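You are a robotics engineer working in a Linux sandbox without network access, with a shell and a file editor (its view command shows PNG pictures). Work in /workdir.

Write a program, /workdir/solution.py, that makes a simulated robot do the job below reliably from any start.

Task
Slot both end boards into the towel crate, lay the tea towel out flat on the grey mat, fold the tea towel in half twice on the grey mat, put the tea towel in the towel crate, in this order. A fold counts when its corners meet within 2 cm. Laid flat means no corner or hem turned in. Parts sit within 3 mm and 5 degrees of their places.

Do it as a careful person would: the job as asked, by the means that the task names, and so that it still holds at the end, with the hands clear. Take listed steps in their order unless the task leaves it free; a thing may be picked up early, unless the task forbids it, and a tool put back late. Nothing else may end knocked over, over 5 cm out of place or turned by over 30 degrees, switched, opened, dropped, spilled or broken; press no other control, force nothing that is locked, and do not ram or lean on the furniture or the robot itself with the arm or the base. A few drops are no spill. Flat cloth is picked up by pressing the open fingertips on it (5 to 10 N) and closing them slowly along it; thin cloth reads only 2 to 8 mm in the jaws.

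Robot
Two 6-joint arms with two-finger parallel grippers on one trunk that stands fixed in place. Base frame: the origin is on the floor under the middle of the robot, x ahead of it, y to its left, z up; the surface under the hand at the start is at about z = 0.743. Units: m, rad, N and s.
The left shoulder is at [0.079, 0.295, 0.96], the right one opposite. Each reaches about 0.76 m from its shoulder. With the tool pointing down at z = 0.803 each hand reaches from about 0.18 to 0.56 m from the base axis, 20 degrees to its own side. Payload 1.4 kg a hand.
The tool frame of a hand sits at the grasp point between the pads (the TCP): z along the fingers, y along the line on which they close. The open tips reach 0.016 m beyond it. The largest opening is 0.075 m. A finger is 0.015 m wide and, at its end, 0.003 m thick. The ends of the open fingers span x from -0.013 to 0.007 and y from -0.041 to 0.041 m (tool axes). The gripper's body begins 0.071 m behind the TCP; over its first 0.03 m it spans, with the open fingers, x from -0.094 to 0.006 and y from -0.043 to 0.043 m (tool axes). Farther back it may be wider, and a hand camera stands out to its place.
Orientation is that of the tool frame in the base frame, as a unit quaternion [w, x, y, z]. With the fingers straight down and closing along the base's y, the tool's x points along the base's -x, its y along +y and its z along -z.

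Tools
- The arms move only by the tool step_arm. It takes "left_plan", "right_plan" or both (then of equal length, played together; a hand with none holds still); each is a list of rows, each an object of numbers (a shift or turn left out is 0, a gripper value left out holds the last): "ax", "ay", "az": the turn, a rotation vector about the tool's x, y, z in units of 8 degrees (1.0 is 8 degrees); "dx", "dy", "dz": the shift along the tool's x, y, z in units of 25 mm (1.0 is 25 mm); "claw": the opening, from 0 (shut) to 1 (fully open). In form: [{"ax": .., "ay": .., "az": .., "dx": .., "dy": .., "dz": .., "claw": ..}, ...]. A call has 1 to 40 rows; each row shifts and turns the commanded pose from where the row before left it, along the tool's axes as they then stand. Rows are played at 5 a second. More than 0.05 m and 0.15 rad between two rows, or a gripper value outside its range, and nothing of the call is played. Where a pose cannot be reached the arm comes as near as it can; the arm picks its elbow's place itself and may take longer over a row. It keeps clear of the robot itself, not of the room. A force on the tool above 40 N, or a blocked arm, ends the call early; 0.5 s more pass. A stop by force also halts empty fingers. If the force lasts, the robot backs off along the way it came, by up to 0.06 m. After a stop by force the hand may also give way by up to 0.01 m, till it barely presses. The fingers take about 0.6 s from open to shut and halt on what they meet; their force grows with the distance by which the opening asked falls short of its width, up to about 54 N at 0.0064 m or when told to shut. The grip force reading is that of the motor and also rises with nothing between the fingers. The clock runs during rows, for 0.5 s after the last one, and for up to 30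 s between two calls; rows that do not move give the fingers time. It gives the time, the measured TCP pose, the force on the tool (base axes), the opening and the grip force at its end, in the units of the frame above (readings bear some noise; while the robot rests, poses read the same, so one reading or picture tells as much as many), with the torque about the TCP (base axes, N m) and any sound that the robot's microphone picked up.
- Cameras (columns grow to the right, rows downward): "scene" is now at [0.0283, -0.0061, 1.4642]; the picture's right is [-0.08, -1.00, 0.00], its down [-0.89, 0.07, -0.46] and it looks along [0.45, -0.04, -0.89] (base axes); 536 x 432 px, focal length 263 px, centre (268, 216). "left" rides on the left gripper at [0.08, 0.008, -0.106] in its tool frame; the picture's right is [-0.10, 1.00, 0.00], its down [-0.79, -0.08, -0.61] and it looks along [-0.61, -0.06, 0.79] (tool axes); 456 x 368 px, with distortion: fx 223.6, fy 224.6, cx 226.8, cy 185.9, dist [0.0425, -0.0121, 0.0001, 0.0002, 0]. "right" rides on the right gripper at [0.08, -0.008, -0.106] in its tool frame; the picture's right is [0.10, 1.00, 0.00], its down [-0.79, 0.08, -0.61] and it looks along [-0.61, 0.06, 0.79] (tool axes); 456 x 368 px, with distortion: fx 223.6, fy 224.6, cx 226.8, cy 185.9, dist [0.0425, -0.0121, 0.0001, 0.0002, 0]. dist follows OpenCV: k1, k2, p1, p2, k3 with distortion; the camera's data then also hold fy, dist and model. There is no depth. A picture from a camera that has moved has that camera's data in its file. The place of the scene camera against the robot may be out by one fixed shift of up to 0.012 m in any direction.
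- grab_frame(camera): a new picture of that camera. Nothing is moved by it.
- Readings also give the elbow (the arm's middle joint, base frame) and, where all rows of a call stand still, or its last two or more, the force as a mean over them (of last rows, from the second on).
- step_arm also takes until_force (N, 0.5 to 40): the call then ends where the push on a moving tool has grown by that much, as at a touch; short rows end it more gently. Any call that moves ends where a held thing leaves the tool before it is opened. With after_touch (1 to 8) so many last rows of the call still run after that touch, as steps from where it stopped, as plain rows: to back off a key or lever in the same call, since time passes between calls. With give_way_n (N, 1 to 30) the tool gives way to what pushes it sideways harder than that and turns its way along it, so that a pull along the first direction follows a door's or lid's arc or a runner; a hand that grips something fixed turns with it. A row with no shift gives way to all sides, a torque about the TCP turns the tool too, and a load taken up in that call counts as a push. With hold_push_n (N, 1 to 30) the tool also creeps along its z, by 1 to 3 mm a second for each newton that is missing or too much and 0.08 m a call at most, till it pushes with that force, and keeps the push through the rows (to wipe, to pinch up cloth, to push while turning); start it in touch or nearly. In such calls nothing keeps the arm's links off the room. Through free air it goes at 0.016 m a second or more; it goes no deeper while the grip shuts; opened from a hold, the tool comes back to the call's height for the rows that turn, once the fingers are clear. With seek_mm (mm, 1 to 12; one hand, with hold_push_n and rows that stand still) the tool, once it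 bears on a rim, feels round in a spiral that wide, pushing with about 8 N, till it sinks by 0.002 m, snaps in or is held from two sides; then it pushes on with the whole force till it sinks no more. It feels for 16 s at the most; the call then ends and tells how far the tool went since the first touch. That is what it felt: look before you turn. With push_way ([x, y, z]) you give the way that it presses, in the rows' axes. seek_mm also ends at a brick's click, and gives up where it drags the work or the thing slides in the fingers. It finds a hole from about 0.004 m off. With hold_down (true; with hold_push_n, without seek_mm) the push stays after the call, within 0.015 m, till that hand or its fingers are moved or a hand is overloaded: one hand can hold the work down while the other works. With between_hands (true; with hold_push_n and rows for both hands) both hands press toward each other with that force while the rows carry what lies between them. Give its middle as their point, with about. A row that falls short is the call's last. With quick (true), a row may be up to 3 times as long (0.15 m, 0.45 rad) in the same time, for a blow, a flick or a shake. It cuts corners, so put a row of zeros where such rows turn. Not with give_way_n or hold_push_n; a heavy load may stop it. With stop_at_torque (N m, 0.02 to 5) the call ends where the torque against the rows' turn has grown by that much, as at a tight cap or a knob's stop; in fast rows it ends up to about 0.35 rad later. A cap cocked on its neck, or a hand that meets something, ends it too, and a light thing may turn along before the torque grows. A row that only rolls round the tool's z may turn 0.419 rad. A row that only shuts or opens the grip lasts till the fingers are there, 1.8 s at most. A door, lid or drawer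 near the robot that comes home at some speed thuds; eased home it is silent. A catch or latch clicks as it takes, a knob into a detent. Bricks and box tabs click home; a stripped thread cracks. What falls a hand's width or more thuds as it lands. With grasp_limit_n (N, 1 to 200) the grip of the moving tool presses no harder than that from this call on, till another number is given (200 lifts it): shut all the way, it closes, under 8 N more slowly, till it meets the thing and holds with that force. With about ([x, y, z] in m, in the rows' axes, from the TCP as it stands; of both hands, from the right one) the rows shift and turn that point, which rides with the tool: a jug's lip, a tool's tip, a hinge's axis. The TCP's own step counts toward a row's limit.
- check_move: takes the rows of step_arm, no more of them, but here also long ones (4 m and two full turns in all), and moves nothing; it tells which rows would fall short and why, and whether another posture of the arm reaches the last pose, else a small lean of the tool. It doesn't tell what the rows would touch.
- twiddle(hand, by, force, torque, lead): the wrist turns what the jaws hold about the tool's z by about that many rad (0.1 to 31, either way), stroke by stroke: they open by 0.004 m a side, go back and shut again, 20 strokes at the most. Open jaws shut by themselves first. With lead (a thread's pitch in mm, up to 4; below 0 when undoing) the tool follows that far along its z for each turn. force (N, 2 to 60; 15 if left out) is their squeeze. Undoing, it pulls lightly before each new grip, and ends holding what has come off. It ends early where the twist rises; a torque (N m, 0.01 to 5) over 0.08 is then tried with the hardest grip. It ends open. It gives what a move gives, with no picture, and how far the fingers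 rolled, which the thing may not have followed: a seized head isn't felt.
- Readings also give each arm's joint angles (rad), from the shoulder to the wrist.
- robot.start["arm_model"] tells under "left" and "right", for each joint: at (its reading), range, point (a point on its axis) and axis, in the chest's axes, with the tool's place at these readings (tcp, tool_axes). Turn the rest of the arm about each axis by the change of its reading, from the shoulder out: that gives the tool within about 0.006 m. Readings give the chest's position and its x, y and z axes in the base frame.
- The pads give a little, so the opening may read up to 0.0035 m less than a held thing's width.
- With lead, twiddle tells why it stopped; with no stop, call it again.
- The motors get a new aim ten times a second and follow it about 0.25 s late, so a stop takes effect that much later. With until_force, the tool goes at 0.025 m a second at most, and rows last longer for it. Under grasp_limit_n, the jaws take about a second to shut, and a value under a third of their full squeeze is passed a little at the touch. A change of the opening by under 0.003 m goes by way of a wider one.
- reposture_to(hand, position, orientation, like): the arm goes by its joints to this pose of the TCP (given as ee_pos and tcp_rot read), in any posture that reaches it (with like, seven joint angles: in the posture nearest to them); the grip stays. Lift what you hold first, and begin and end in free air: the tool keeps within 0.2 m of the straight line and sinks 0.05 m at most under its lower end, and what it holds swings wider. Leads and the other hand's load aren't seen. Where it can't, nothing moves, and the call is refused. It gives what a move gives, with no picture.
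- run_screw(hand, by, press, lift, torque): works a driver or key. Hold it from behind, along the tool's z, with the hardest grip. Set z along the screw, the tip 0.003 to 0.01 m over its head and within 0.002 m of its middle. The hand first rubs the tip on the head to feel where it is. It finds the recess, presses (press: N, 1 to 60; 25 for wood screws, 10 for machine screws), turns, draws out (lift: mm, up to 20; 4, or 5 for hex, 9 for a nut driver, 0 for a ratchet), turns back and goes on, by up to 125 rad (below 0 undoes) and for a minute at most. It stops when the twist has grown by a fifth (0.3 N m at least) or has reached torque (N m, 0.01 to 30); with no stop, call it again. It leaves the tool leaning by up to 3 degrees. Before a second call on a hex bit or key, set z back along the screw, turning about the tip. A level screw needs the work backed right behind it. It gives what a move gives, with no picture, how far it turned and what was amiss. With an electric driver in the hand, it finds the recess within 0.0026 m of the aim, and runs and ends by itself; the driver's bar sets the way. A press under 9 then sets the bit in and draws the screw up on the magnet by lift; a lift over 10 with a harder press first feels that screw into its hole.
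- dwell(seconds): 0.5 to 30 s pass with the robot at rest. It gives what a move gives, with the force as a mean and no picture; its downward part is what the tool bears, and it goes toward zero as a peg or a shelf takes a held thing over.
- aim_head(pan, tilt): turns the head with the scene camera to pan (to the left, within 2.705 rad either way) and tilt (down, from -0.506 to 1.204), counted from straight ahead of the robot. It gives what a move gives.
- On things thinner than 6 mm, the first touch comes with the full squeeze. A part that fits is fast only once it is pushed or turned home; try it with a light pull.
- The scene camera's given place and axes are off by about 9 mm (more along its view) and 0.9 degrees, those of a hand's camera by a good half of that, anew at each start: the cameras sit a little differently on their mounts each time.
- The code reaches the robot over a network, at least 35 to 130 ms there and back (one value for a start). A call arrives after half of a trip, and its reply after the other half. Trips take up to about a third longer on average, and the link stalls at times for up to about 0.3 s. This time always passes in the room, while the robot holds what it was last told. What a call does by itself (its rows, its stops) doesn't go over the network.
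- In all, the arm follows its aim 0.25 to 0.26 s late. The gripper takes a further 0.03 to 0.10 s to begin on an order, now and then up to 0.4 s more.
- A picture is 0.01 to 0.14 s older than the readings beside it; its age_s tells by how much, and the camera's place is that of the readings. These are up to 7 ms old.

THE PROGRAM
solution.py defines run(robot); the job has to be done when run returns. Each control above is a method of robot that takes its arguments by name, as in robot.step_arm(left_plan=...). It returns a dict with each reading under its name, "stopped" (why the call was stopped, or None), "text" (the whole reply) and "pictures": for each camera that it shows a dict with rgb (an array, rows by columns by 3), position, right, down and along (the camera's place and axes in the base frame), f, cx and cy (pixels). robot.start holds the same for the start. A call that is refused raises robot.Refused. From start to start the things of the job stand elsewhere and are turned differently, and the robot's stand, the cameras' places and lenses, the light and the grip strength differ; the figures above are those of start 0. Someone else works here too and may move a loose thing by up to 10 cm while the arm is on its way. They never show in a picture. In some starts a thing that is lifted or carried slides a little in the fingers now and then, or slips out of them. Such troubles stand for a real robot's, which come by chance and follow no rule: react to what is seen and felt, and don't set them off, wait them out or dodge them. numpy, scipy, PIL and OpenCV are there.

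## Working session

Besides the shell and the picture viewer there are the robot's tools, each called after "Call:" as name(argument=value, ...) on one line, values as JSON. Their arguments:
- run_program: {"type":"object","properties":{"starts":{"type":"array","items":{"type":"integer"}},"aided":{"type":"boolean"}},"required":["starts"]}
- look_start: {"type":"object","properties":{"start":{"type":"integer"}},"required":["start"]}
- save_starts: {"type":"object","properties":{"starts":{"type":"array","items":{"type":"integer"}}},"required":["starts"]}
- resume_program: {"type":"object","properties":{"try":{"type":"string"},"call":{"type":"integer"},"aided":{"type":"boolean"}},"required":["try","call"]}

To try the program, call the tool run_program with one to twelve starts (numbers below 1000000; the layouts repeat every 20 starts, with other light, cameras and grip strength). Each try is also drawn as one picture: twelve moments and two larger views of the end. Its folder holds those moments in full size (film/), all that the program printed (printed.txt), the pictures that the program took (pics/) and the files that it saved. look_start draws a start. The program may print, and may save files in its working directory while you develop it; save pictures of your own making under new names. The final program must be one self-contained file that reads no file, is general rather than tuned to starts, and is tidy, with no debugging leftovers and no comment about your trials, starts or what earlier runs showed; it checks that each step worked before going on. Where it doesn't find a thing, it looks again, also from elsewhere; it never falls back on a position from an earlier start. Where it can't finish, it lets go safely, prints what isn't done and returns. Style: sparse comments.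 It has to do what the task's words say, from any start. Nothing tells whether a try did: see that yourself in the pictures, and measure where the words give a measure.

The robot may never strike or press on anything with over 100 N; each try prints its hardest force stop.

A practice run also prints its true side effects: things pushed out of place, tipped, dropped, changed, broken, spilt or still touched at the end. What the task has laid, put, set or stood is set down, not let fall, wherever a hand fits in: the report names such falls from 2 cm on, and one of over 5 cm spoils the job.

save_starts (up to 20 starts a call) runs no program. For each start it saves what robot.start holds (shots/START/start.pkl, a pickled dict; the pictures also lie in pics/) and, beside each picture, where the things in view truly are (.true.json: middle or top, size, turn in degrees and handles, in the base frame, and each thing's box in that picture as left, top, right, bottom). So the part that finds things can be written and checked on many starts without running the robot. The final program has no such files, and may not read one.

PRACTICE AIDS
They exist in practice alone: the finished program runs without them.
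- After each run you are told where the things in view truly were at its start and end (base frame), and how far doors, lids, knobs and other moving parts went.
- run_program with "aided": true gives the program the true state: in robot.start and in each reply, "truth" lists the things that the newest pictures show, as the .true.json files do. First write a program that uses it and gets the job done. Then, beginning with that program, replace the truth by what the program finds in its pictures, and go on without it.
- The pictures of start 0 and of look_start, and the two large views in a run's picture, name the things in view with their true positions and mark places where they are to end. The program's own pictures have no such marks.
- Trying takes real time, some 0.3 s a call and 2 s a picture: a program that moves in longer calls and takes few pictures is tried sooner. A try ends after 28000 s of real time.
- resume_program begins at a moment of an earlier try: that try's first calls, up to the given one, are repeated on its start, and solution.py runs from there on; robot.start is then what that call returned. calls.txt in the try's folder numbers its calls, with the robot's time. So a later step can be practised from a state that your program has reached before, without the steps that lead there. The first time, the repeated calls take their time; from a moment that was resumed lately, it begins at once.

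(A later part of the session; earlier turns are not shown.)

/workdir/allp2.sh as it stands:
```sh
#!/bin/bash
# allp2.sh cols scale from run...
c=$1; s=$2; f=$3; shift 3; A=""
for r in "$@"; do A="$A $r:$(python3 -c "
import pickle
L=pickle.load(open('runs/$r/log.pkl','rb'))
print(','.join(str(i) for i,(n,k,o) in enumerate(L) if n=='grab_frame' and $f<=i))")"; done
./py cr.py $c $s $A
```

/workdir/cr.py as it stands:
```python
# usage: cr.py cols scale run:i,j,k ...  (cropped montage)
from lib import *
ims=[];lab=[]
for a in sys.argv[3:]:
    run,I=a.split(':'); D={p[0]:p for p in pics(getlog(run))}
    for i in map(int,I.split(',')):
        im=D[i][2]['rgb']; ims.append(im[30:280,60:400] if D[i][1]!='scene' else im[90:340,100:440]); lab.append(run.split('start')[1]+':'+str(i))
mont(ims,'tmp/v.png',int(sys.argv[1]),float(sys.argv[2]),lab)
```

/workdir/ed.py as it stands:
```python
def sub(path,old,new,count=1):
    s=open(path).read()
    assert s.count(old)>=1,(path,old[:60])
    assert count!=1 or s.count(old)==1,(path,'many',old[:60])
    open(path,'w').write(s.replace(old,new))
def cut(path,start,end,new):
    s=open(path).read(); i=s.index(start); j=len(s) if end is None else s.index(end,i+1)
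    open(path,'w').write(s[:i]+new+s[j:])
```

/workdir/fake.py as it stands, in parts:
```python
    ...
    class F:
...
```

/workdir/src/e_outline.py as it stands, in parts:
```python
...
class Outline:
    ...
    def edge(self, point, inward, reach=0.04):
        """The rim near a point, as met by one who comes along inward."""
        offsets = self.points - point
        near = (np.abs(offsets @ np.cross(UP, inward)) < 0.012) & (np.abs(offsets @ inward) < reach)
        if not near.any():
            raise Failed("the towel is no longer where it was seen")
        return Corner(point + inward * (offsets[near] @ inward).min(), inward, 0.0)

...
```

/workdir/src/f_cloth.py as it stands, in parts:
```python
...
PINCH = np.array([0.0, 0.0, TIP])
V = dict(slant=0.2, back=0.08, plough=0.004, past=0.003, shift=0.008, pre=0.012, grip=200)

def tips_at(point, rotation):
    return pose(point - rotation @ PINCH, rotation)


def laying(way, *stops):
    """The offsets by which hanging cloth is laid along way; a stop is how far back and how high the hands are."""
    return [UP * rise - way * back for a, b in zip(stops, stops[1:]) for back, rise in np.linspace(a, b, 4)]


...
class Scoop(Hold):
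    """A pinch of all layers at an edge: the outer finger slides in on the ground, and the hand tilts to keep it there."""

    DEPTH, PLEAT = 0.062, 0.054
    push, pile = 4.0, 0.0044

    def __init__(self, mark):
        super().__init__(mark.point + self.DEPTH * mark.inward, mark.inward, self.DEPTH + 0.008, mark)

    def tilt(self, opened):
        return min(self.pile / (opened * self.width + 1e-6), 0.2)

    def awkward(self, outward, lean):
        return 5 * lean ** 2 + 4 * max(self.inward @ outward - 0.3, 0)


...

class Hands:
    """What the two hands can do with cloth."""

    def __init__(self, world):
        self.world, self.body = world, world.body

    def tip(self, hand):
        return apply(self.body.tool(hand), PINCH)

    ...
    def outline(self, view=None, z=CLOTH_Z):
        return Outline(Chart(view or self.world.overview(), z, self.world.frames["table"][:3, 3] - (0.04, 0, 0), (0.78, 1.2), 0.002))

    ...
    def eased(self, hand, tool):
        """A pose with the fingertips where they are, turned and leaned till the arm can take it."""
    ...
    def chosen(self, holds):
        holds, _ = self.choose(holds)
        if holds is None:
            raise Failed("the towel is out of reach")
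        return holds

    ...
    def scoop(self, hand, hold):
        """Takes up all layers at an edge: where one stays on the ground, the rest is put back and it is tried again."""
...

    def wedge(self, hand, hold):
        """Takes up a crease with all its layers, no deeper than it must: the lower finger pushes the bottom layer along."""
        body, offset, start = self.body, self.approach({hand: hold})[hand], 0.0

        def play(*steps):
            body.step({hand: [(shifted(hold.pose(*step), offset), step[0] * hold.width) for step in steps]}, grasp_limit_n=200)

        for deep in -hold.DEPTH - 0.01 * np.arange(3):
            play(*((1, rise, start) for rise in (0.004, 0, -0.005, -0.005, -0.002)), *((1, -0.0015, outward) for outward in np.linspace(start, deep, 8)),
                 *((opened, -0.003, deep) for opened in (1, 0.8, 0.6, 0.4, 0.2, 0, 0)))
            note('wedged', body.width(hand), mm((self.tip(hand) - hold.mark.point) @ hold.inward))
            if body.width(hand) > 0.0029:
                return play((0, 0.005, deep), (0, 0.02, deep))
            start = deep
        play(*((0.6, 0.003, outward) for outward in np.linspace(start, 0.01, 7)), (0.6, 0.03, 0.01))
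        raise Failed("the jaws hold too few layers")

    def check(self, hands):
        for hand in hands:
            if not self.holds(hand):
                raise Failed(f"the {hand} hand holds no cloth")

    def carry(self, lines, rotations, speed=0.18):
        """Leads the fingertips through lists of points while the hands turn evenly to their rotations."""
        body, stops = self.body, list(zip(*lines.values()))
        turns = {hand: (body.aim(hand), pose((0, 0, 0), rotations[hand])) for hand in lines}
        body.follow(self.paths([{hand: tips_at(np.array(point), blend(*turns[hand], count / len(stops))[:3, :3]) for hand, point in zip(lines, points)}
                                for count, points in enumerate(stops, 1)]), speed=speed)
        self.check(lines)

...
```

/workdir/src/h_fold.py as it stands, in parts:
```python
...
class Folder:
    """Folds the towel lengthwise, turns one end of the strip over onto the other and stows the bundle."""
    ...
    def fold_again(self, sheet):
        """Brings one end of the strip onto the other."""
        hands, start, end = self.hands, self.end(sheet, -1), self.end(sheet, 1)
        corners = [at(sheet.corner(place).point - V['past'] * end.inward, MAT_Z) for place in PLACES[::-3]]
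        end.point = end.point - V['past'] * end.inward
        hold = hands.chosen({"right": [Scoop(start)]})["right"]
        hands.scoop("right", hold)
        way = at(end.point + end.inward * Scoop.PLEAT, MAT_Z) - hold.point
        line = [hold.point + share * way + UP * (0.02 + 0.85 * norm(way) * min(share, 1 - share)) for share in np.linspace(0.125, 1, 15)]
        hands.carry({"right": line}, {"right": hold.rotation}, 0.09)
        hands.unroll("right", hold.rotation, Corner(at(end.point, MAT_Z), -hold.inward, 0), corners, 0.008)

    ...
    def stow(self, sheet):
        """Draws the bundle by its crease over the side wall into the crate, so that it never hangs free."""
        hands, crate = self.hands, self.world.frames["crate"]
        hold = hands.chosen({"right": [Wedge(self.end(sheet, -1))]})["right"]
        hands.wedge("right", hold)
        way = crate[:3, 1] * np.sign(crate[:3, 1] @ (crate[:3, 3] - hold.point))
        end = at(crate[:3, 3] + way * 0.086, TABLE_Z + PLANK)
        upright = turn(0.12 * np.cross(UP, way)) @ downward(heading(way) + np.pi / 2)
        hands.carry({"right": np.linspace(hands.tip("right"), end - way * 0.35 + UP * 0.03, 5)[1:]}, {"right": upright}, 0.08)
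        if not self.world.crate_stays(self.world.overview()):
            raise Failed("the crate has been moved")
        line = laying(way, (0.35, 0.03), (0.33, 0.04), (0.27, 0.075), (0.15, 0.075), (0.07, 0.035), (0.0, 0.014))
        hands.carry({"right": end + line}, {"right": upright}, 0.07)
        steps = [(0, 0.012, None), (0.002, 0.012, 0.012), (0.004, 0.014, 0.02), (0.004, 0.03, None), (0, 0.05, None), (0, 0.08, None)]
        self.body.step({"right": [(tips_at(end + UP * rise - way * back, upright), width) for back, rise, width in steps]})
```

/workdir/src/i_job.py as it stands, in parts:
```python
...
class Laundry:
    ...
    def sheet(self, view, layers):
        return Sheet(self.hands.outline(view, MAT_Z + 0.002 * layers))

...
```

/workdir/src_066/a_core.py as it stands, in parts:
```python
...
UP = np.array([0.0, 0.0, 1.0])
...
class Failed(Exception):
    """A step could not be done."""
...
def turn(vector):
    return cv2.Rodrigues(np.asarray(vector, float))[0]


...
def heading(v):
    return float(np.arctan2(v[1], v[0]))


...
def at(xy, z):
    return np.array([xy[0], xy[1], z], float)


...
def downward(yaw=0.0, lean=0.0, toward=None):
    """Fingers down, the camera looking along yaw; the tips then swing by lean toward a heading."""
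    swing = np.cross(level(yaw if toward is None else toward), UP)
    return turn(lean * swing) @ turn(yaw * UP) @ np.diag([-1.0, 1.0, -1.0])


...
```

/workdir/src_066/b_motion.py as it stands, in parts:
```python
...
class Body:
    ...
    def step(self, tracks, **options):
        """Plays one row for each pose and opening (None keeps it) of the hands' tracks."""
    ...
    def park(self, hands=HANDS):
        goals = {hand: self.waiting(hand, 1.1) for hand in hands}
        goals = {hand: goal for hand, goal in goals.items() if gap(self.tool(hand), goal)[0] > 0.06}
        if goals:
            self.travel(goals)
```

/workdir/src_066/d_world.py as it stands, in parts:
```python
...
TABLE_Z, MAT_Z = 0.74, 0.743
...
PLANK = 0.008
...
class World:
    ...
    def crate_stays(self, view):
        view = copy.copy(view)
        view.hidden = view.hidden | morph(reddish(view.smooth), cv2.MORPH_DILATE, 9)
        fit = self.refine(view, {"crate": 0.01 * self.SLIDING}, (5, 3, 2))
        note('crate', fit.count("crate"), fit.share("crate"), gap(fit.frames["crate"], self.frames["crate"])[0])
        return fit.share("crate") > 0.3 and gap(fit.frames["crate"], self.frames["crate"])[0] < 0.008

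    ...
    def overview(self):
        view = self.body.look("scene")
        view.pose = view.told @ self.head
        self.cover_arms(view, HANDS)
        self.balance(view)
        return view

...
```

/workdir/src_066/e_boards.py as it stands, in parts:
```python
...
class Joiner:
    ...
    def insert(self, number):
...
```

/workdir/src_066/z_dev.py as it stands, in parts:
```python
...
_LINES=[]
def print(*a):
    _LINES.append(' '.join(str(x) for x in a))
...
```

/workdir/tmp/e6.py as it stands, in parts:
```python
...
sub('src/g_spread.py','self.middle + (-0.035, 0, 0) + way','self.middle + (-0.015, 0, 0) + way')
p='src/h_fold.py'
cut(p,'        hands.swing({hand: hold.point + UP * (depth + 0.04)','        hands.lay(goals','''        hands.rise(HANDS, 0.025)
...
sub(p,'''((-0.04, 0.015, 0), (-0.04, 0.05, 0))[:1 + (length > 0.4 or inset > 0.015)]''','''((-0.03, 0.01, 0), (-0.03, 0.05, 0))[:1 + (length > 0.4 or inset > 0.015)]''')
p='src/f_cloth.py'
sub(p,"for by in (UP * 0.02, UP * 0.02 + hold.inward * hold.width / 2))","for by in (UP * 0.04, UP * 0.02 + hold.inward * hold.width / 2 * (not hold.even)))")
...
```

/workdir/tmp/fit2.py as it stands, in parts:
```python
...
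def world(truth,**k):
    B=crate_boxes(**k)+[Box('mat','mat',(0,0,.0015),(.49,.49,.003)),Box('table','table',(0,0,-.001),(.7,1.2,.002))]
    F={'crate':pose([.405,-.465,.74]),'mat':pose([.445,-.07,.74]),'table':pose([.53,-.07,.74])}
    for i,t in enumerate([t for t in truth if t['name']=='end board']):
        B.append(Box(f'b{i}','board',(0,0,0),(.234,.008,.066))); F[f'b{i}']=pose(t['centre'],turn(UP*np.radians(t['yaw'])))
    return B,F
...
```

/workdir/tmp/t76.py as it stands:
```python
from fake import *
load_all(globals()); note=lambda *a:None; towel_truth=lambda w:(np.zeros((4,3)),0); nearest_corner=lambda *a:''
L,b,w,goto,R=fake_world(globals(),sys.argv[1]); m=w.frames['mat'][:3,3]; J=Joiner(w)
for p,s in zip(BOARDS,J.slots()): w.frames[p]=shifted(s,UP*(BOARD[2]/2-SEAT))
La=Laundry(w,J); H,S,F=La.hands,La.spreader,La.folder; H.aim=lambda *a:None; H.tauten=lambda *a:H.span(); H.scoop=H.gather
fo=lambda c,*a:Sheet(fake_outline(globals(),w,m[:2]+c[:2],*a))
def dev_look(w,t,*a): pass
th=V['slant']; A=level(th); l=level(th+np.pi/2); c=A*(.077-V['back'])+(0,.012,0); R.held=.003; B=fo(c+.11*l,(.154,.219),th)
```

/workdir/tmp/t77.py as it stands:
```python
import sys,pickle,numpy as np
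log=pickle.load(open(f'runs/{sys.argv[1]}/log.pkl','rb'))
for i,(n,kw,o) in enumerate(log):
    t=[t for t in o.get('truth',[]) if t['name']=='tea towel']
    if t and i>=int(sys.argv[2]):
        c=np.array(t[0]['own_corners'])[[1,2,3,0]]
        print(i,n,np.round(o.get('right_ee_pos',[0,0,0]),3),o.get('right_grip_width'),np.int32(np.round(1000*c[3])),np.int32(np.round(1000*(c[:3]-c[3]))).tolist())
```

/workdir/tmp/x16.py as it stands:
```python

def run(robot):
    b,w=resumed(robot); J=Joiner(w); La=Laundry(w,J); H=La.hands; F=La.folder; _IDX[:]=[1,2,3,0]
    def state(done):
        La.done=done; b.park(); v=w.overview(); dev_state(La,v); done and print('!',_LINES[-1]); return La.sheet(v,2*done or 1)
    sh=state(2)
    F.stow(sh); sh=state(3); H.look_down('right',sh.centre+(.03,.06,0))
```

View /workdir/tmp/v.png

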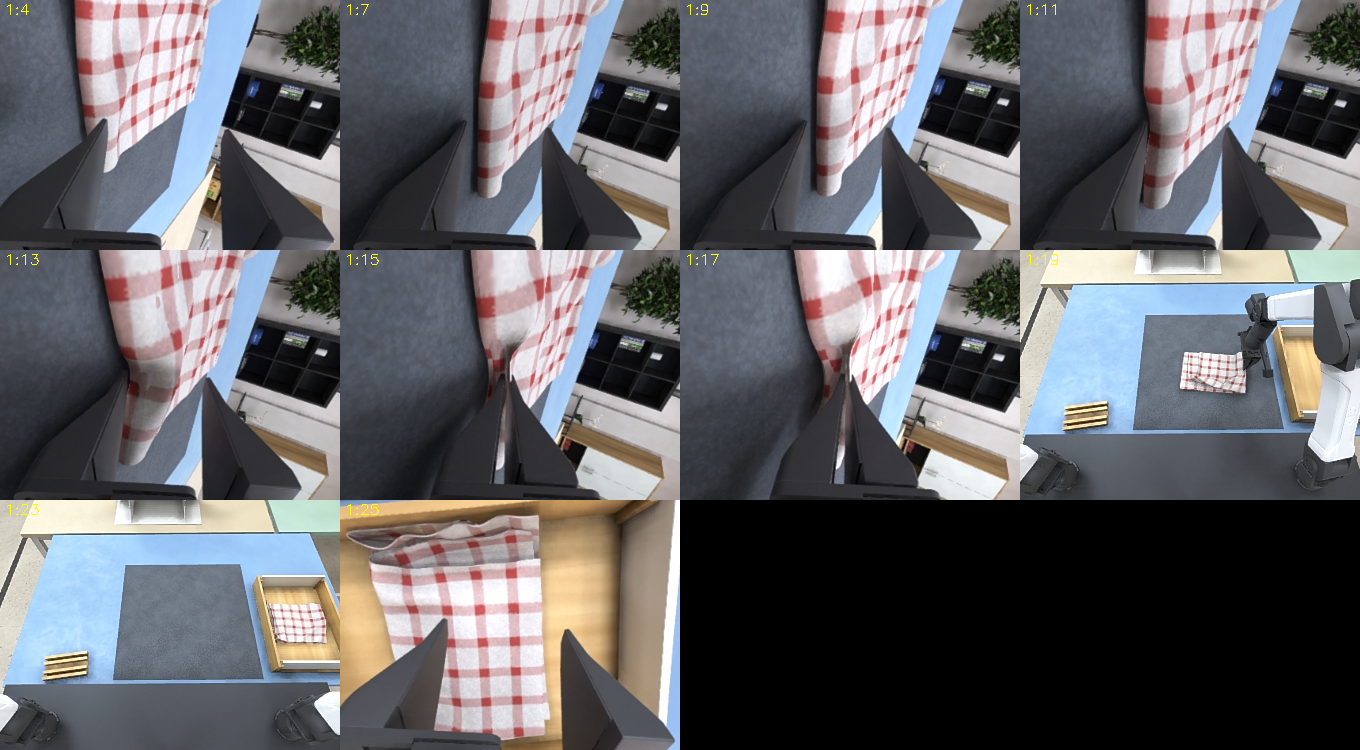

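```bash
cd /workdir; cat > tmp/x17.py <<'E'

def stow2(self, sheet):
    hands, crate, far = self.hands, self.world.frames["crate"], V['far']
    along, across = sheet.axes
    mark = sheet.outline.edge(self.end(sheet, -1).point + V['inset'] * along + far * 0.077 * across, -far * across)
    hold = Scoop(mark); hold.sides = (-far,)
    hold = hands.chosen({"right": [hold]})["right"]
    hands.scoop("right", hold)
    print('!',_LINES[-2],_LINES[-1])
    way = crate[:3, 1] * np.sign(crate[:3, 1] @ (crate[:3, 3] - hold.point))
    end = at(crate[:3, 3] + way * (0.12 - V['inset']) + (0.04, 0, 0), TABLE_Z + PLANK)
    upright = downward(heading(-way) - 0.15)
    hands.carry({"right": np.linspace(hands.tip("right"), end - way * 0.35 + UP * 0.03, 5)[1:]}, {"right": upright}, 0.08)
    self.world.overview()
    hands.carry({"right": end + laying(way, (0.35, 0.03), (0.33, 0.04), (0.27, 0.075), (0.15, 0.075), (0.07, 0.035), (0.0, 0.014))}, {"right": upright}, 0.07)
    steps = [(0, 0.012, None), (0.002, 0.012, 0.012), (0.004, 0.014, 0.03), (0.004, 0.014, 0.06), (0.004, 0.03, None), (0, 0.05, None), (0, 0.08, None)]
    self.body.step({"right": [(hands.eased("right", tips_at(end + UP * rise - way * back, upright)), width) for back, rise, width in steps]})
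Folder.stow=stow2
V.update(far=1,inset=.035)
E
cat tmp/x16.py >> tmp/x17.py; ./mkres tmp/x17.py 074_start1:22 067_start1:33; cat > tmp/t78.py <<'E'
exec(open('tmp/t76.py').read()); exec(open('tmp/x17.py').read())
for f in (1,-1):
    V['far']=f; b.park(); _LINES=['','']; F.stow(B); b.park()
E
./py tmp/t78.py 018_start1
```

```text
!  
!  
```

Call:
resume_program(try="067_start1", call=290, aided=true)

```text
start 1: the program ran to its end; ended at 600 s after 25 calls; force stops 0; side effects: none; picture: runs/081_start1/film.png
truly, at the start (base frame, m): end board middle [0.223, 0.329, 0.778], turned -82.0 degrees; end board middle [0.273, 0.336, 0.778], turned -82.0 degrees; tea towel middle [0.498, 0.309, 0.759], its own corners [[0.451, 0.386, 0.741], [0.403, 0.274, 0.741], [0.595, 0.3, 0.741], [0.554, 0.376, 0.741]], 24% lying open; grey mat top [0.445, -0.07, 0.743], turned -90.0 degrees; towel crate top [0.405, -0.465, 0.748], turned -90.0 degrees; board rest middle [0.248, 0.332, 0.75], turned -82.0 degrees
truly, at the end (base frame, m): end board middle [0.234, -0.469, 0.781], turned 90.0 degrees; end board middle [0.564, -0.473, 0.781], turned -90.0 degrees; tea towel middle [0.429, -0.474, 0.757], its own corners [[0.487, -0.381, 0.749], [0.517, -0.396, 0.749], [0.525, -0.398, 0.75], [0.521, -0.412, 0.754]], 22% lying open; grey mat top [0.445, -0.07, 0.743], turned -90.0 degrees; towel crate top [0.4, -0.47, 0.748], turned -91.0 degrees; towel crate middle [0.4, -0.47, 0.77], turned -91.0 degrees; board rest middle [0.247, 0.332, 0.75], turned -82.0 degrees
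! [2 561s] STATE 2 0.27 [208, 221, 167, 165] lt,rt,rb-lb [[-1, 3], [3, 10], [-12, 6]] gaps [3, 16, 16]
! [15 580s] gather [0.0, 0.02, 0.008] behind -10 759 0.0072 [-6.9, -2.5, -1.0] [17 581s] scooped 421 0
! [23 597s] STATE 3 0.23 [136, 222, 161, 170] lt,rt,rb-lb [[-10, 32], [-10, 40], [-25, 39]] gaps [34, 15, 46]
wall 120 cpu 1
```

```bash
cd /workdir; sed -i 's/far=1,/far=-1,/' tmp/x17.py; ./mkres tmp/x17.py 074_start1:22 067_start1:33
```

```text
(no output)
```

Call:
resume_program(try="067_start1", call=290, aided=true)

```text
start 1: the program ran to its end; ended at 600 s after 24 calls; force stops 0; side effects: none; picture: runs/082_start1/film.png
truly, at the start (base frame, m): end board middle [0.223, 0.329, 0.778], turned -82.0 degrees; end board middle [0.273, 0.336, 0.778], turned -82.0 degrees; tea towel middle [0.498, 0.309, 0.759], its own corners [[0.451, 0.386, 0.741], [0.403, 0.274, 0.741], [0.595, 0.3, 0.741], [0.554, 0.376, 0.741]], 24% lying open; grey mat top [0.445, -0.07, 0.743], turned -90.0 degrees; towel crate top [0.405, -0.465, 0.748], turned -90.0 degrees; board rest middle [0.248, 0.332, 0.75], turned -82.0 degrees
truly, at the end (base frame, m): end board middle [0.234, -0.469, 0.781], turned 90.0 degrees; end board middle [0.564, -0.473, 0.781], turned -90.0 degrees; tea towel middle [0.446, -0.464, 0.76], its own corners [[0.475, -0.355, 0.771], [0.485, -0.354, 0.767], [0.495, -0.354, 0.771], [0.515, -0.375, 0.766]], 22% lying open; grey mat top [0.445, -0.07, 0.743], turned -90.0 degrees; towel crate top [0.4, -0.47, 0.748], turned -91.0 degrees; towel crate middle [0.4, -0.47, 0.77], turned -91.0 degrees; board rest middle [0.247, 0.332, 0.75], turned -82.0 degrees
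! [2 561s] STATE 2 0.27 [208, 221, 167, 165] lt,rt,rb-lb [[-1, 3], [3, 10], [-12, 6]] gaps [3, 16, 16]
! [14 580s] gather [0.0, 0.02, 0.008] behind -7 760 0.0039 [-1.4, -0.3, -0.9] [16 580s] scooped 421 0
! [22 597s] STATE 3 0.23 [230, 118, 170, 192] lt,rt,rb-lb [[-3, 10], [-7, 19], [-34, 29]] gaps [10, 29, 45]
wall 101 cpu 1
```

```bash
cd /workdir; for r in 081 082; do python3 tmp/t77.py ${r}_start1 12 | grep step_arm; done; ./allp2.sh 5 .8 3 081_start1 082_start1
```

```text
12 step_arm [ 0.482 -0.025  0.763] 0.0536 [489 165 749] [[3, -1, 1], [10, 3, 4], [11, -17, 7]]
13 step_arm [ 0.476 -0.025  0.763] 0.036 [490 162 750] [[4, -1, 1], [11, 3, 4], [11, -17, 6]]
14 step_arm [ 0.47  -0.025  0.764] 0.0237 [493 158 749] [[3, -2, 1], [10, 1, 6], [10, -19, 7]]
15 step_arm [ 0.455 -0.032  0.775] 0.0072 [495 146 748] [[3, -2, 1], [10, -5, 15], [8, -25, 14]]
16 step_arm [ 0.454 -0.03   0.793] 0.0072 [496 142 748] [[3, -2, 1], [9, -6, 15], [7, -25, 14]]
18 step_arm [ 0.44  -0.206  0.79 ] 0.0071 [515 -50 748] [[3, -3, 1], [9, -6, 13], [4, -23, 6]]
20 step_arm [ 0.44 -0.55  0.78] 0.0071 [ 487 -381  749] [[30, -15, 0], [38, -18, 1], [34, -33, 6]]
21 step_arm [ 0.441 -0.551  0.841] 0.06 [ 487 -381  749] [[30, -15, 0], [38, -17, 1], [34, -31, 5]]
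22 step_arm [ 0.198 -0.559  0.974] 0.06 [ 487 -381  749] [[30, -15, 0], [38, -17, 1], [34, -31, 5]]
24 step_arm [ 0.47  -0.439  0.857] 0.0751 [ 487 -381  749] [[30, -15, 0], [38, -17, 1], [34, -31, 5]]
12 step_arm [ 0.411 -0.037  0.759] 0.0362 [488 166 749] [[3, -1, 2], [9, 5, 5], [9, -11, 5]]
13 step_arm [ 0.417 -0.036  0.759] 0.0242 [488 166 749] [[3, -1, 2], [9, 6, 5], [9, -11, 5]]
14 step_arm [ 0.432 -0.034  0.774] 0.0039 [486 168 749] [[3, 0, 2], [8, 7, 5], [9, -9, 5]]
15 step_arm [ 0.431 -0.032  0.786] 0.0039 [486 168 749] [[3, 0, 2], [8, 6, 5], [9, -10, 5]]
17 step_arm [ 0.442 -0.208  0.79 ] 0.0038 [480  -5 748] [[3, 0, 2], [9, 3, 4], [14, -14, 6]]
19 step_arm [ 0.442 -0.55   0.781] 0.0038 [ 475 -355  772] [[10, 1, -5], [20, 1, -1], [41, -20, -7]]
20 step_arm [ 0.44  -0.551  0.841] 0.0601 [ 475 -355  771] [[10, 1, -4], [20, 1, 0], [40, -20, -5]]
21 step_arm [ 0.197 -0.559  0.975] 0.0601 [ 475 -355  771] [[10, 1, -4], [20, 1, 0], [40, -20, -5]]
23 step_arm [ 0.479 -0.428  0.856] 0.075 [ 475 -355  771] [[10, 1, -4], [20, 1, 0], [40, -20, -5]]
```

View /workdir/tmp/v.png

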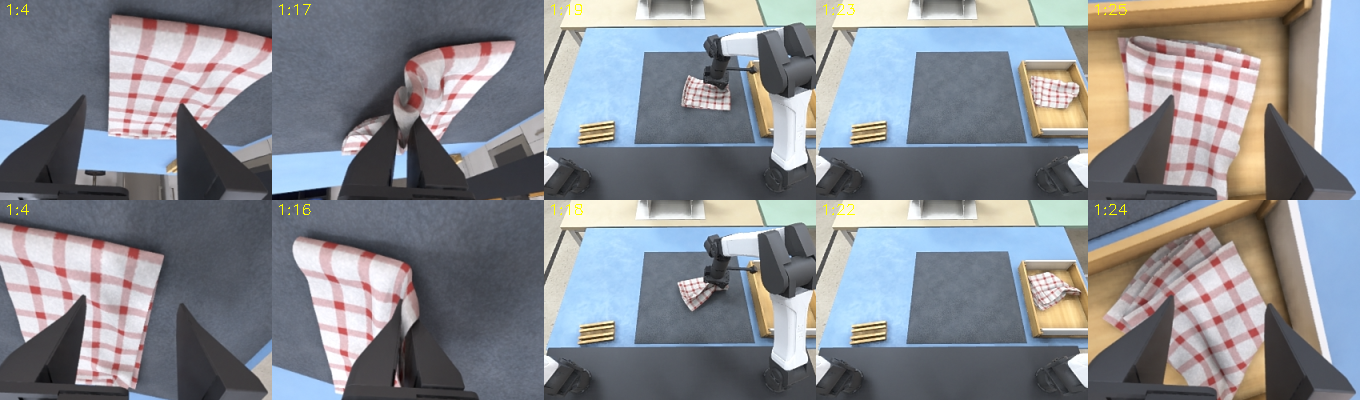

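```bash
cd /workdir; cat > tmp/x17.py <<'E'

MODE='wedge'
if MODE=='wedge': Wedge.DEPTH=.027
else:
    class Wedge(Scoop):
        DEPTH=.045; push=7.
        def __init__(s,m): super().__init__(m); s.sides=(-1,)
    Hands.wedge=Hands.scoop; V['pre']=0
E
cat tmp/x16.py >> tmp/x17.py; ./mkres tmp/x17.py 074_start1:22 067_start1:33
```

```text
(no output)
```

Call:
resume_program(try="074_start1", call=297, aided=true)

```text
start 1: the program ran to its end; ended at 601 s after 16 calls; force stops 0; side effects: none; picture: runs/083_start1/film.png
truly, at the start (base frame, m): end board middle [0.223, 0.329, 0.778], turned -82.0 degrees; end board middle [0.273, 0.336, 0.778], turned -82.0 degrees; tea towel middle [0.498, 0.309, 0.759], its own corners [[0.451, 0.386, 0.741], [0.403, 0.274, 0.741], [0.595, 0.3, 0.741], [0.554, 0.376, 0.741]], 24% lying open; grey mat top [0.445, -0.07, 0.743], turned -90.0 degrees; towel crate top [0.405, -0.465, 0.748], turned -90.0 degrees; board rest middle [0.248, 0.332, 0.75], turned -82.0 degrees
truly, at the end (base frame, m): end board middle [0.234, -0.469, 0.781], turned 90.0 degrees; end board middle [0.564, -0.473, 0.781], turned -90.0 degrees; tea towel middle [0.403, -0.455, 0.754], its own corners [[0.484, -0.36, 0.764], [0.485, -0.358, 0.77], [0.487, -0.366, 0.76], [0.484, -0.372, 0.761]], 25% lying open; grey mat top [0.445, -0.07, 0.743], turned -90.0 degrees; towel crate top [0.4, -0.47, 0.748], turned -91.0 degrees; towel crate middle [0.4, -0.47, 0.77], turned -91.0 degrees; board rest middle [0.247, 0.332, 0.75], turned -82.0 degrees
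! [2 569s] STATE 2 0.28 [215, 220, 173, 151] lt,rt,rb-lb [[5, 6], [15, 13], [19, 11]] gaps [8, 4, 22]
! [14 599s] STATE 3 0.25 [184, 206, 172, 157] lt,rt,rb-lb [[2, 1], [-6, 3], [-12, 1]] gaps [2, 7, 14]
wall 75 cpu 1
```

```bash
cd /workdir; sed -i "s/^MODE='wedge'/MODE='scoop'/" tmp/x17.py; ./mkres tmp/x17.py 074_start1:22 067_start1:33
```

```text
(no output)
```

Call:
resume_program(try="074_start1", call=297, aided=true)

```text
start 1: the program ran to its end; ended at 601 s after 22 calls; force stops 0; side effects: none; picture: runs/084_start1/film.png
truly, at the start (base frame, m): end board middle [0.223, 0.329, 0.778], turned -82.0 degrees; end board middle [0.273, 0.336, 0.778], turned -82.0 degrees; tea towel middle [0.498, 0.309, 0.759], its own corners [[0.451, 0.386, 0.741], [0.403, 0.274, 0.741], [0.595, 0.3, 0.741], [0.554, 0.376, 0.741]], 24% lying open; grey mat top [0.445, -0.07, 0.743], turned -90.0 degrees; towel crate top [0.405, -0.465, 0.748], turned -90.0 degrees; board rest middle [0.248, 0.332, 0.75], turned -82.0 degrees
truly, at the end (base frame, m): end board middle [0.234, -0.469, 0.781], turned 90.0 degrees; end board middle [0.564, -0.473, 0.781], turned -90.0 degrees; tea towel middle [0.401, -0.461, 0.752], its own corners [[0.473, -0.355, 0.756], [0.475, -0.355, 0.758], [0.479, -0.354, 0.76], [0.475, -0.373, 0.759]], 27% lying open; grey mat top [0.445, -0.07, 0.743], turned -90.0 degrees; towel crate top [0.4, -0.47, 0.748], turned -91.0 degrees; towel crate middle [0.4, -0.47, 0.77], turned -91.0 degrees; board rest middle [0.247, 0.332, 0.75], turned -82.0 degrees
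! [2 569s] STATE 2 0.28 [215, 220, 173, 151] lt,rt,rb-lb [[5, 6], [15, 13], [19, 11]] gaps [8, 4, 22]
! [20 599s] STATE 3 0.25 [189, 204, 162, 164] lt,rt,rb-lb [[0, 2], [1, 6], [-18, 2]] gaps [2, 19, 19]
wall 79 cpu 1
```

Call:
resume_program(try="067_start1", call=290, aided=true)

```text
start 1: the program ran to its end; ended at 593 s after 22 calls; force stops 0; side effects: none; picture: runs/085_start1/film.png
truly, at the start (base frame, m): end board middle [0.223, 0.329, 0.778], turned -82.0 degrees; end board middle [0.273, 0.336, 0.778], turned -82.0 degrees; tea towel middle [0.498, 0.309, 0.759], its own corners [[0.451, 0.386, 0.741], [0.403, 0.274, 0.741], [0.595, 0.3, 0.741], [0.554, 0.376, 0.741]], 24% lying open; grey mat top [0.445, -0.07, 0.743], turned -90.0 degrees; towel crate top [0.405, -0.465, 0.748], turned -90.0 degrees; board rest middle [0.248, 0.332, 0.75], turned -82.0 degrees
truly, at the end (base frame, m): end board middle [0.234, -0.469, 0.781], turned 90.0 degrees; end board middle [0.564, -0.473, 0.781], turned -90.0 degrees; tea towel middle [0.398, -0.478, 0.753], its own corners [[0.469, -0.368, 0.758], [0.471, -0.37, 0.76], [0.48, -0.441, 0.759], [0.476, -0.445, 0.756]], 25% lying open; grey mat top [0.445, -0.07, 0.743], turned -90.0 degrees; towel crate top [0.4, -0.47, 0.748], turned -91.0 degrees; towel crate middle [0.4, -0.47, 0.77], turned -91.0 degrees; board rest middle [0.247, 0.332, 0.75], turned -82.0 degrees
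! [2 561s] STATE 2 0.27 [207, 221, 167, 165] lt,rt,rb-lb [[-1, 3], [3, 10], [-12, 6]] gaps [3, 16, 16]
! [20 591s] STATE 3 0.26 [202, 222, 166, 161] lt,rt,rb-lb [[-2, 2], [-73, 10], [-77, 6]] gaps [3, 6, 77]
wall 69 cpu 2
```

```bash
cd /workdir; grep wedged runs/083*/out.txt; for r in 083 084 085; do echo $r; python3 tmp/t77.py ${r}_start1 5 | grep step_arm | tail -8 | head -6; done; ./allp2.sh 5 .8 3 083_start1 084_start1 085_start1
```

```text
[6 579s] wedged 0.0019 20
[7 584s] wedged 0.0033 31
083
6 step_arm [ 0.459 -0.034  0.764] 0.0019 [490 169 744] [[5, 6, 2], [11, 17, 4], [10, 14, 12]]
7 step_arm [ 0.457 -0.022  0.762] 0.0033 [490 169 744] [[5, 6, 2], [11, 17, 4], [10, 14, 12]]
8 step_arm [ 0.454 -0.023  0.774] 0.0033 [490 169 744] [[5, 6, 2], [11, 17, 4], [11, 13, 12]]
9 step_arm [ 0.402 -0.207  0.791] 0.0032 [500 -20 748] [[4, -1, 2], [4, -13, 0], [4, -21, 8]]
11 step_arm [ 0.4   -0.548  0.785] 0.0033 [ 484 -359  764] [[1, 1, 6], [3, -6, -4], [0, -13, -3]]
12 step_arm [ 0.401 -0.553  0.843] 0.0203 [ 484 -360  764] [[1, 2, 6], [3, -6, -4], [0, -12, -3]]
084
11 step_arm [ 0.451 -0.013  0.761] 0.0144 [490 169 744] [[5, 5, 2], [11, 17, 4], [10, 13, 11]]
12 step_arm [0.448 0.002 0.772] 0.0081 [490 170 744] [[5, 5, 2], [10, 17, 4], [9, 13, 11]]
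13 step_arm [0.447 0.006 0.79 ] 0.008 [490 170 744] [[5, 5, 2], [10, 17, 4], [9, 13, 11]]
15 step_arm [ 0.399 -0.21   0.792] 0.008 [483 -18 745] [[4, 1, 2], [9, 5, 4], [8, -11, 10]]
17 step_arm [ 0.4   -0.554  0.783] 0.008 [ 473 -355  756] [[2, 0, 2], [6, 1, 4], [2, -18, 3]]
18 step_arm [ 0.4   -0.553  0.844] 0.0198 [ 473 -355  756] [[2, 0, 2], [6, 1, 4], [2, -18, 3]]
085
11 step_arm [ 0.453 -0.03   0.762] 0.0144 [488 166 749] [[3, -1, 1], [10, 2, 3], [9, -14, 5]]
12 step_arm [ 0.447 -0.018  0.772] 0.0091 [488 166 748] [[3, -1, 2], [10, 2, 4], [9, -14, 6]]
13 step_arm [ 0.448 -0.014  0.79 ] 0.0091 [488 166 748] [[3, -1, 2], [10, 2, 4], [9, -14, 6]]
15 step_arm [ 0.399 -0.208  0.793] 0.0091 [474 -28 749] [[3, -2, 1], [10, -1, 3], [6, -17, 5]]
17 step_arm [ 0.4   -0.553  0.784] 0.0091 [ 469 -368  758] [[2, -2, 2], [11, -73, 1], [7, -77, -2]]
18 step_arm [ 0.401 -0.554  0.846] 0.0199 [ 469 -368  758] [[2, -2, 2], [11, -73, 1], [7, -77, -2]]
```

View /workdir/tmp/v.png

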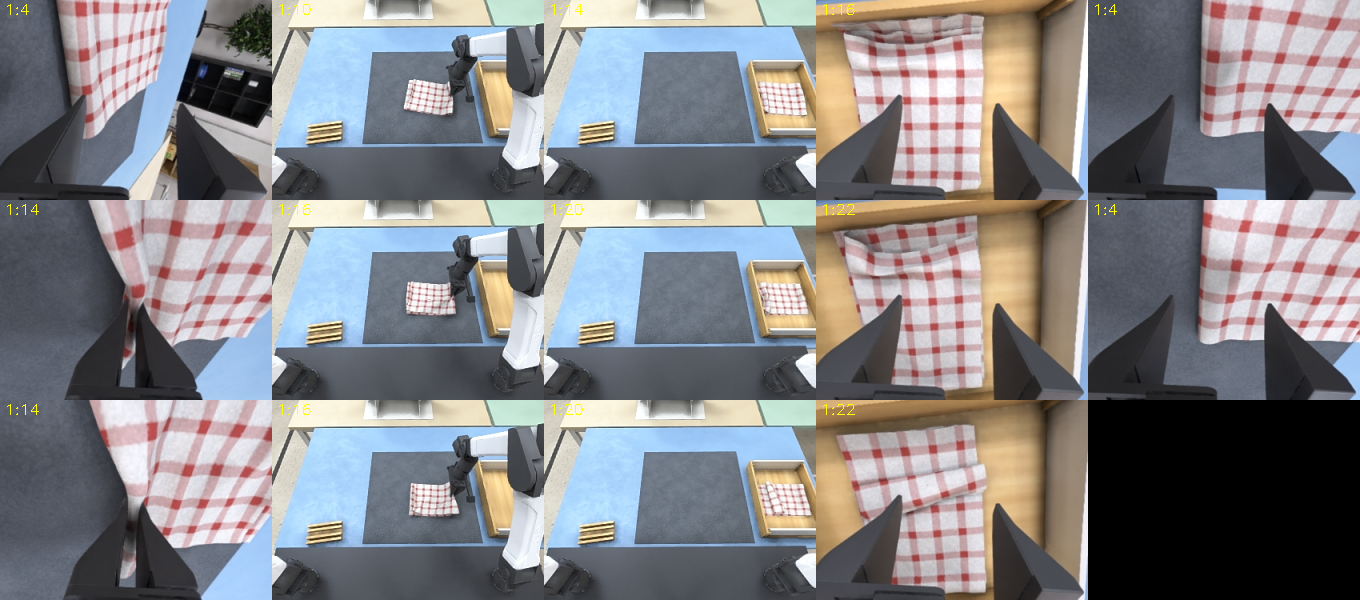

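```bash
cd /workdir; cat > tmp/e.py <<'E'
from ed import *
cut('src/f_cloth.py','    def wedge(self, hand, hold):','    def check(self, hands):','')
cut('src/f_cloth.py','class Wedge(Scoop):','class Hands:','')
sub('src/f_cloth.py','''    DEPTH, PLEAT = 0.062, 0.054
    push, pile = 4.0, 0.0044

    def __init__(self, mark):
        super().__init__(mark.point + self.DEPTH * mark.inward, mark.inward, self.DEPTH + 0.008, mark)
''','''    PLEAT, pile = 0.054, 0.0044

    def __init__(self, mark, depth, push, comb=0.0):
        super().__init__(mark.point + depth * mark.inward, mark.inward, depth + 0.008, mark)
        self.push, self.comb = push, comb
''')
sub('src/f_cloth.py',"V['pre']","hold.comb",0)
sub('src/h_fold.py',"Scoop(start)","Scoop(start, 0.062, 4.0, V['pre'])")
sub('src/f_cloth.py',"pre=0.012,","pre=0.012, depth=0.056, pin=7.0, brisk=0.22,")
cut('src/h_fold.py','''        hold = hands.chosen({"right": [Wedge(''',None,'''        hold = Scoop(self.end(sheet, -1), V['depth'], V['pin'])
        hold.sides = (-1,)
        hands.scoop("right", hands.chosen({"right": [hold]})["right"])
        way = crate[:3, 1] * np.sign(crate[:3, 1] @ (crate[:3, 3] - hold.point))
        end = at(crate[:3, 3] + way * 0.094, TABLE_Z + PLANK)
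        upright = {"right": turn(0.2 * np.cross(way, UP)) @ downward(heading(way) + np.pi / 2)}
        hands.carry({"right": np.linspace(hands.tip("right"), end - way * 0.35 + UP * 0.03, 5)[1:]}, upright, 0.08)
        if not self.world.crate_stays(self.world.overview()):
            raise Failed("the crate has been moved")
        hands.carry({"right": end + laying(way, (0.35, 0.03), (0.33, 0.04), (0.27, 0.075), (0.16, 0.075), (0.12, 0.06))}, upright, 0.07)
        hands.carry({"right": end + laying(way, (0.12, 0.06), (0.06, 0.035), (0.0, 0.02))}, upright, V['brisk'])
        steps = [(0, 0.012, None), (0.002, 0.012, 0.014), (0.004, 0.014, 0.022), (0.004, 0.03, None), (0, 0.05, None), (0, 0.08, None)]
        self.body.step({"right": [(tips_at(end + UP * rise - way * back, upright["right"]), width) for back, rise, width in steps]})
''')
E
python3 -c "import sys;sys.path.insert(0,'.');exec(open('tmp/e.py').read())"; cat > tmp/t78.py <<'E'
exec(open('tmp/t76.py').read())
way=np.array([0,-1.,0]); print((turn(0.12 * np.cross(UP, way)) @ downward(0))[:,2],(turn(0.2 * np.cross(way,UP)) @ downward(0))[:,2])
b.park(); F.stow(B); b.park()
E
./py tmp/t78.py 018_start1; grep -n "def off_things" -A22 src/d_world.py; head -30 src/d_world.py
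```

```text
[ 0.      0.1197 -0.9928] [ 0.     -0.1987 -0.9801]
226:    def off_things(self, tool, width):
227-        """How far a hand stays from the walls of the crate and from the boards."""
228-        points = apply(tool, hand_outline(width))
229-        gaps = []
230-        for box in self.boxes:
231-            if box.part in self.frames and box.half[2] > 0.005 and not box.fine:
232-                beyond = np.abs(apply(inverse(self.frames[box.part]), points) - box.centre) - box.half
233-                gaps.append((np.linalg.norm(np.maximum(beyond, 0), axis=1) + np.minimum(beyond.max(1), 0)).min())
234-        return min(gaps)
235-
236-    def within(self, part, points, half):
237-        return (np.abs(apply(inverse(self.frames[part]), points)[..., :2]) < half).all(-1)
238-
239-    def balance(self, view):
240-        """Takes the colour cast out of a picture by the mat and the table in it."""
241-        pixels = np.stack(np.meshgrid(*(np.arange(2, n, 6) for n in view.rgb.shape[1::-1])), -1).reshape(-1, 2)
242-        pixels = pixels[view.hidden[pixels[:, 1], pixels[:, 0]] == 0]
243-        points = view.on_level(pixels, TABLE_Z)
244-        expected = np.where(self.within("mat", points, MAT / 2)[:, None], COLOURS["mat"], COLOURS["table"])
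245-        gains = np.log(expected / (view.smooth[pixels[:, 1], pixels[:, 0]] + 1))[self.within("table", points, TABLE / 2)]
246-        gain = np.zeros(3)
247-        for radius in (0.4, 0.2, 0.12):
248-            near = np.abs(gains - gain).max(1, initial=0) < radius


# ---------------------------------------------------------------- the things of the job

TABLE_Z, MAT_Z = 0.74, 0.743
MAT = 0.49
TABLE = np.array([1.2, 0.7])
CRATE = np.array([0.358, 0.252, 0.06])
PLANK = 0.008
SLOT_X = 0.165
BOARD = np.array([0.234, 0.008, 0.066])
BOARDS = ("first board", "second board")
REST = np.array([0.14, 0.08, 0.02])
TOWEL = np.array([0.438, 0.308])
BALL = np.array([unit(way) for way in itertools.product((-1, 0, 1), repeat=3)])


def furniture():
    boxes = [Box("table", "table", (0, 0, -0.001), (*TABLE, 0.002)),
             Box("mat", "mat", (0, 0, 0.0015), (MAT, MAT, 0.003)),
             Box("crate", "wood", (0, 0, PLANK / 2), (*CRATE[:2], PLANK)),
             Box("rest", "wood", (0, 0, REST[2] / 2), REST),
             *(Box(part, "board", (0, 0, 0), BOARD) for part in BOARDS)]
    for side in (-1, 1):
        boxes.append(Box("crate", "wood", (0, side * (CRATE[1] - PLANK) / 2, CRATE[2] / 2), (CRATE[0], PLANK, CRATE[2])))
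        for x in (-SLOT_X - 0.0088, -SLOT_X + 0.0088, SLOT_X - 0.0088, SLOT_X + 0.0088):
            centre = (x, side * (CRATE[1] / 2 - 1.5 * PLANK), (CRATE[2] + PLANK) / 2)
            boxes.append(Box("crate", "wood", centre, (0.0075, PLANK, CRATE[2] - PLANK), fine=True))
    return boxes
```

```bash
cd /workdir; ./mkres tmp/x16.py 074_start1:22 067_start1:33
```

```text
(no output)
```

Call:
resume_program(try="074_start1", call=297, aided=true)

```text
start 1: the program ran to its end; ended at 600 s after 22 calls; force stops 0; side effects: none; picture: runs/086_start1/film.png
truly, at the start (base frame, m): end board middle [0.223, 0.329, 0.778], turned -82.0 degrees; end board middle [0.273, 0.336, 0.778], turned -82.0 degrees; tea towel middle [0.498, 0.309, 0.759], its own corners [[0.451, 0.386, 0.741], [0.403, 0.274, 0.741], [0.595, 0.3, 0.741], [0.554, 0.376, 0.741]], 24% lying open; grey mat top [0.445, -0.07, 0.743], turned -90.0 degrees; towel crate top [0.405, -0.465, 0.748], turned -90.0 degrees; board rest middle [0.248, 0.332, 0.75], turned -82.0 degrees
truly, at the end (base frame, m): end board middle [0.234, -0.469, 0.781], turned 90.0 degrees; end board middle [0.564, -0.473, 0.781], turned -90.0 degrees; tea towel middle [0.394, -0.502, 0.756], its own corners [[0.466, -0.403, 0.756], [0.47, -0.409, 0.754], [0.483, -0.438, 0.775], [0.479, -0.461, 0.763]], 23% lying open; grey mat top [0.445, -0.07, 0.743], turned -90.0 degrees; towel crate top [0.4, -0.47, 0.748], turned -91.0 degrees; towel crate middle [0.4, -0.47, 0.77], turned -91.0 degrees; board rest middle [0.247, 0.332, 0.75], turned -82.0 degrees
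! [2 569s] STATE 2 0.28 [215, 220, 173, 151] lt,rt,rb-lb [[5, 6], [15, 13], [19, 11]] gaps [8, 4, 22]
! [20 597s] STATE 3 0.27 [219, 202, 169, 152] lt,rt,rb-lb [[-6, 4], [-36, 16], [-58, 11]] gaps [7, 23, 59]
wall 81 cpu 1
```

Call:
resume_program(try="067_start1", call=290, aided=true)

```text
start 1: the program ran to its end; ended at 593 s after 23 calls; force stops 0; side effects: none; picture: runs/087_start1/film.png
truly, at the start (base frame, m): end board middle [0.223, 0.329, 0.778], turned -82.0 degrees; end board middle [0.273, 0.336, 0.778], turned -82.0 degrees; tea towel middle [0.498, 0.309, 0.759], its own corners [[0.451, 0.386, 0.741], [0.403, 0.274, 0.741], [0.595, 0.3, 0.741], [0.554, 0.376, 0.741]], 24% lying open; grey mat top [0.445, -0.07, 0.743], turned -90.0 degrees; towel crate top [0.405, -0.465, 0.748], turned -90.0 degrees; board rest middle [0.248, 0.332, 0.75], turned -82.0 degrees
truly, at the end (base frame, m): end board middle [0.234, -0.469, 0.781], turned 90.0 degrees; end board middle [0.564, -0.473, 0.781], turned -90.0 degrees; tea towel middle [0.397, -0.496, 0.756], its own corners [[0.473, -0.394, 0.761], [0.477, -0.404, 0.753], [0.483, -0.403, 0.755], [0.48, -0.417, 0.762]], 24% lying open; grey mat top [0.445, -0.07, 0.743], turned -90.0 degrees; towel crate top [0.4, -0.47, 0.748], turned -91.0 degrees; towel crate middle [0.4, -0.47, 0.77], turned -91.0 degrees; board rest middle [0.247, 0.332, 0.75], turned -82.0 degrees
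! [2 561s] STATE 2 0.27 [207, 221, 167, 165] lt,rt,rb-lb [[-1, 3], [3, 10], [-12, 6]] gaps [3, 16, 16]
! [21 590s] STATE 3 0.27 [220, 204, 166, 150] lt,rt,rb-lb [[-10, 5], [-8, 11], [-23, 8]] gaps [11, 14, 24]
wall 84 cpu 1
```

```bash
cd /workdir; for r in 086 087; do echo $r; python3 tmp/t77.py ${r}_start1 5 | grep step_arm | tail -9 | head -7; done; ./allp2.sh 3 1 15 086_start1 087_start1
```

```text
086
10 step_arm [ 0.452 -0.005  0.762] 0.018 [490 169 744] [[5, 5, 2], [11, 17, 4], [9, 15, 11]]
11 step_arm [0.447 0.012 0.773] 0.0054 [490 170 744] [[5, 5, 2], [11, 18, 4], [9, 16, 11]]
12 step_arm [0.447 0.014 0.788] 0.0053 [490 170 744] [[5, 5, 2], [11, 17, 4], [9, 15, 11]]
14 step_arm [ 0.4   -0.213  0.791] 0.0053 [475 -63 744] [[5, 1, 2], [13, 12, 4], [11, 9, 11]]
16 step_arm [ 0.398 -0.438  0.825] 0.0054 [ 466 -325  749] [[6, -1, 3], [16, 9, -4], [16, 14, 6]]
17 step_arm [ 0.397 -0.559  0.787] 0.0054 [ 466 -403  756] [[4, -6, -2], [17, -35, 19], [13, -58, 7]]
18 step_arm [ 0.399 -0.558  0.842] 0.0223 [ 466 -403  756] [[4, -6, -2], [17, -35, 19], [13, -58, 7]]
087
11 step_arm [ 0.452 -0.019  0.763] 0.0183 [488 166 749] [[3, -1, 1], [10, 1, 3], [9, -15, 5]]
12 step_arm [ 0.447 -0.007  0.774] 0.0043 [488 169 748] [[3, 0, 2], [10, 2, 4], [9, -14, 6]]
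13 step_arm [ 0.446 -0.003  0.789] 0.0043 [488 169 748] [[3, 0, 2], [10, 2, 4], [9, -14, 6]]
15 step_arm [ 0.398 -0.212  0.792] 0.0042 [478 -52 750] [[2, -5, 0], [9, -5, 1], [4, -21, 4]]
17 step_arm [ 0.397 -0.437  0.825] 0.0042 [ 474 -307  751] [[3, -9, -1], [9, -5, 2], [6, -8, 18]]
18 step_arm [ 0.398 -0.557  0.788] 0.0042 [ 473 -394  761] [[4, -10, -8], [10, -9, -6], [7, -23, 1]]
19 step_arm [ 0.402 -0.557  0.843] 0.0213 [ 473 -394  761] [[4, -10, -8], [10, -9, -6], [7, -23, 1]]
```

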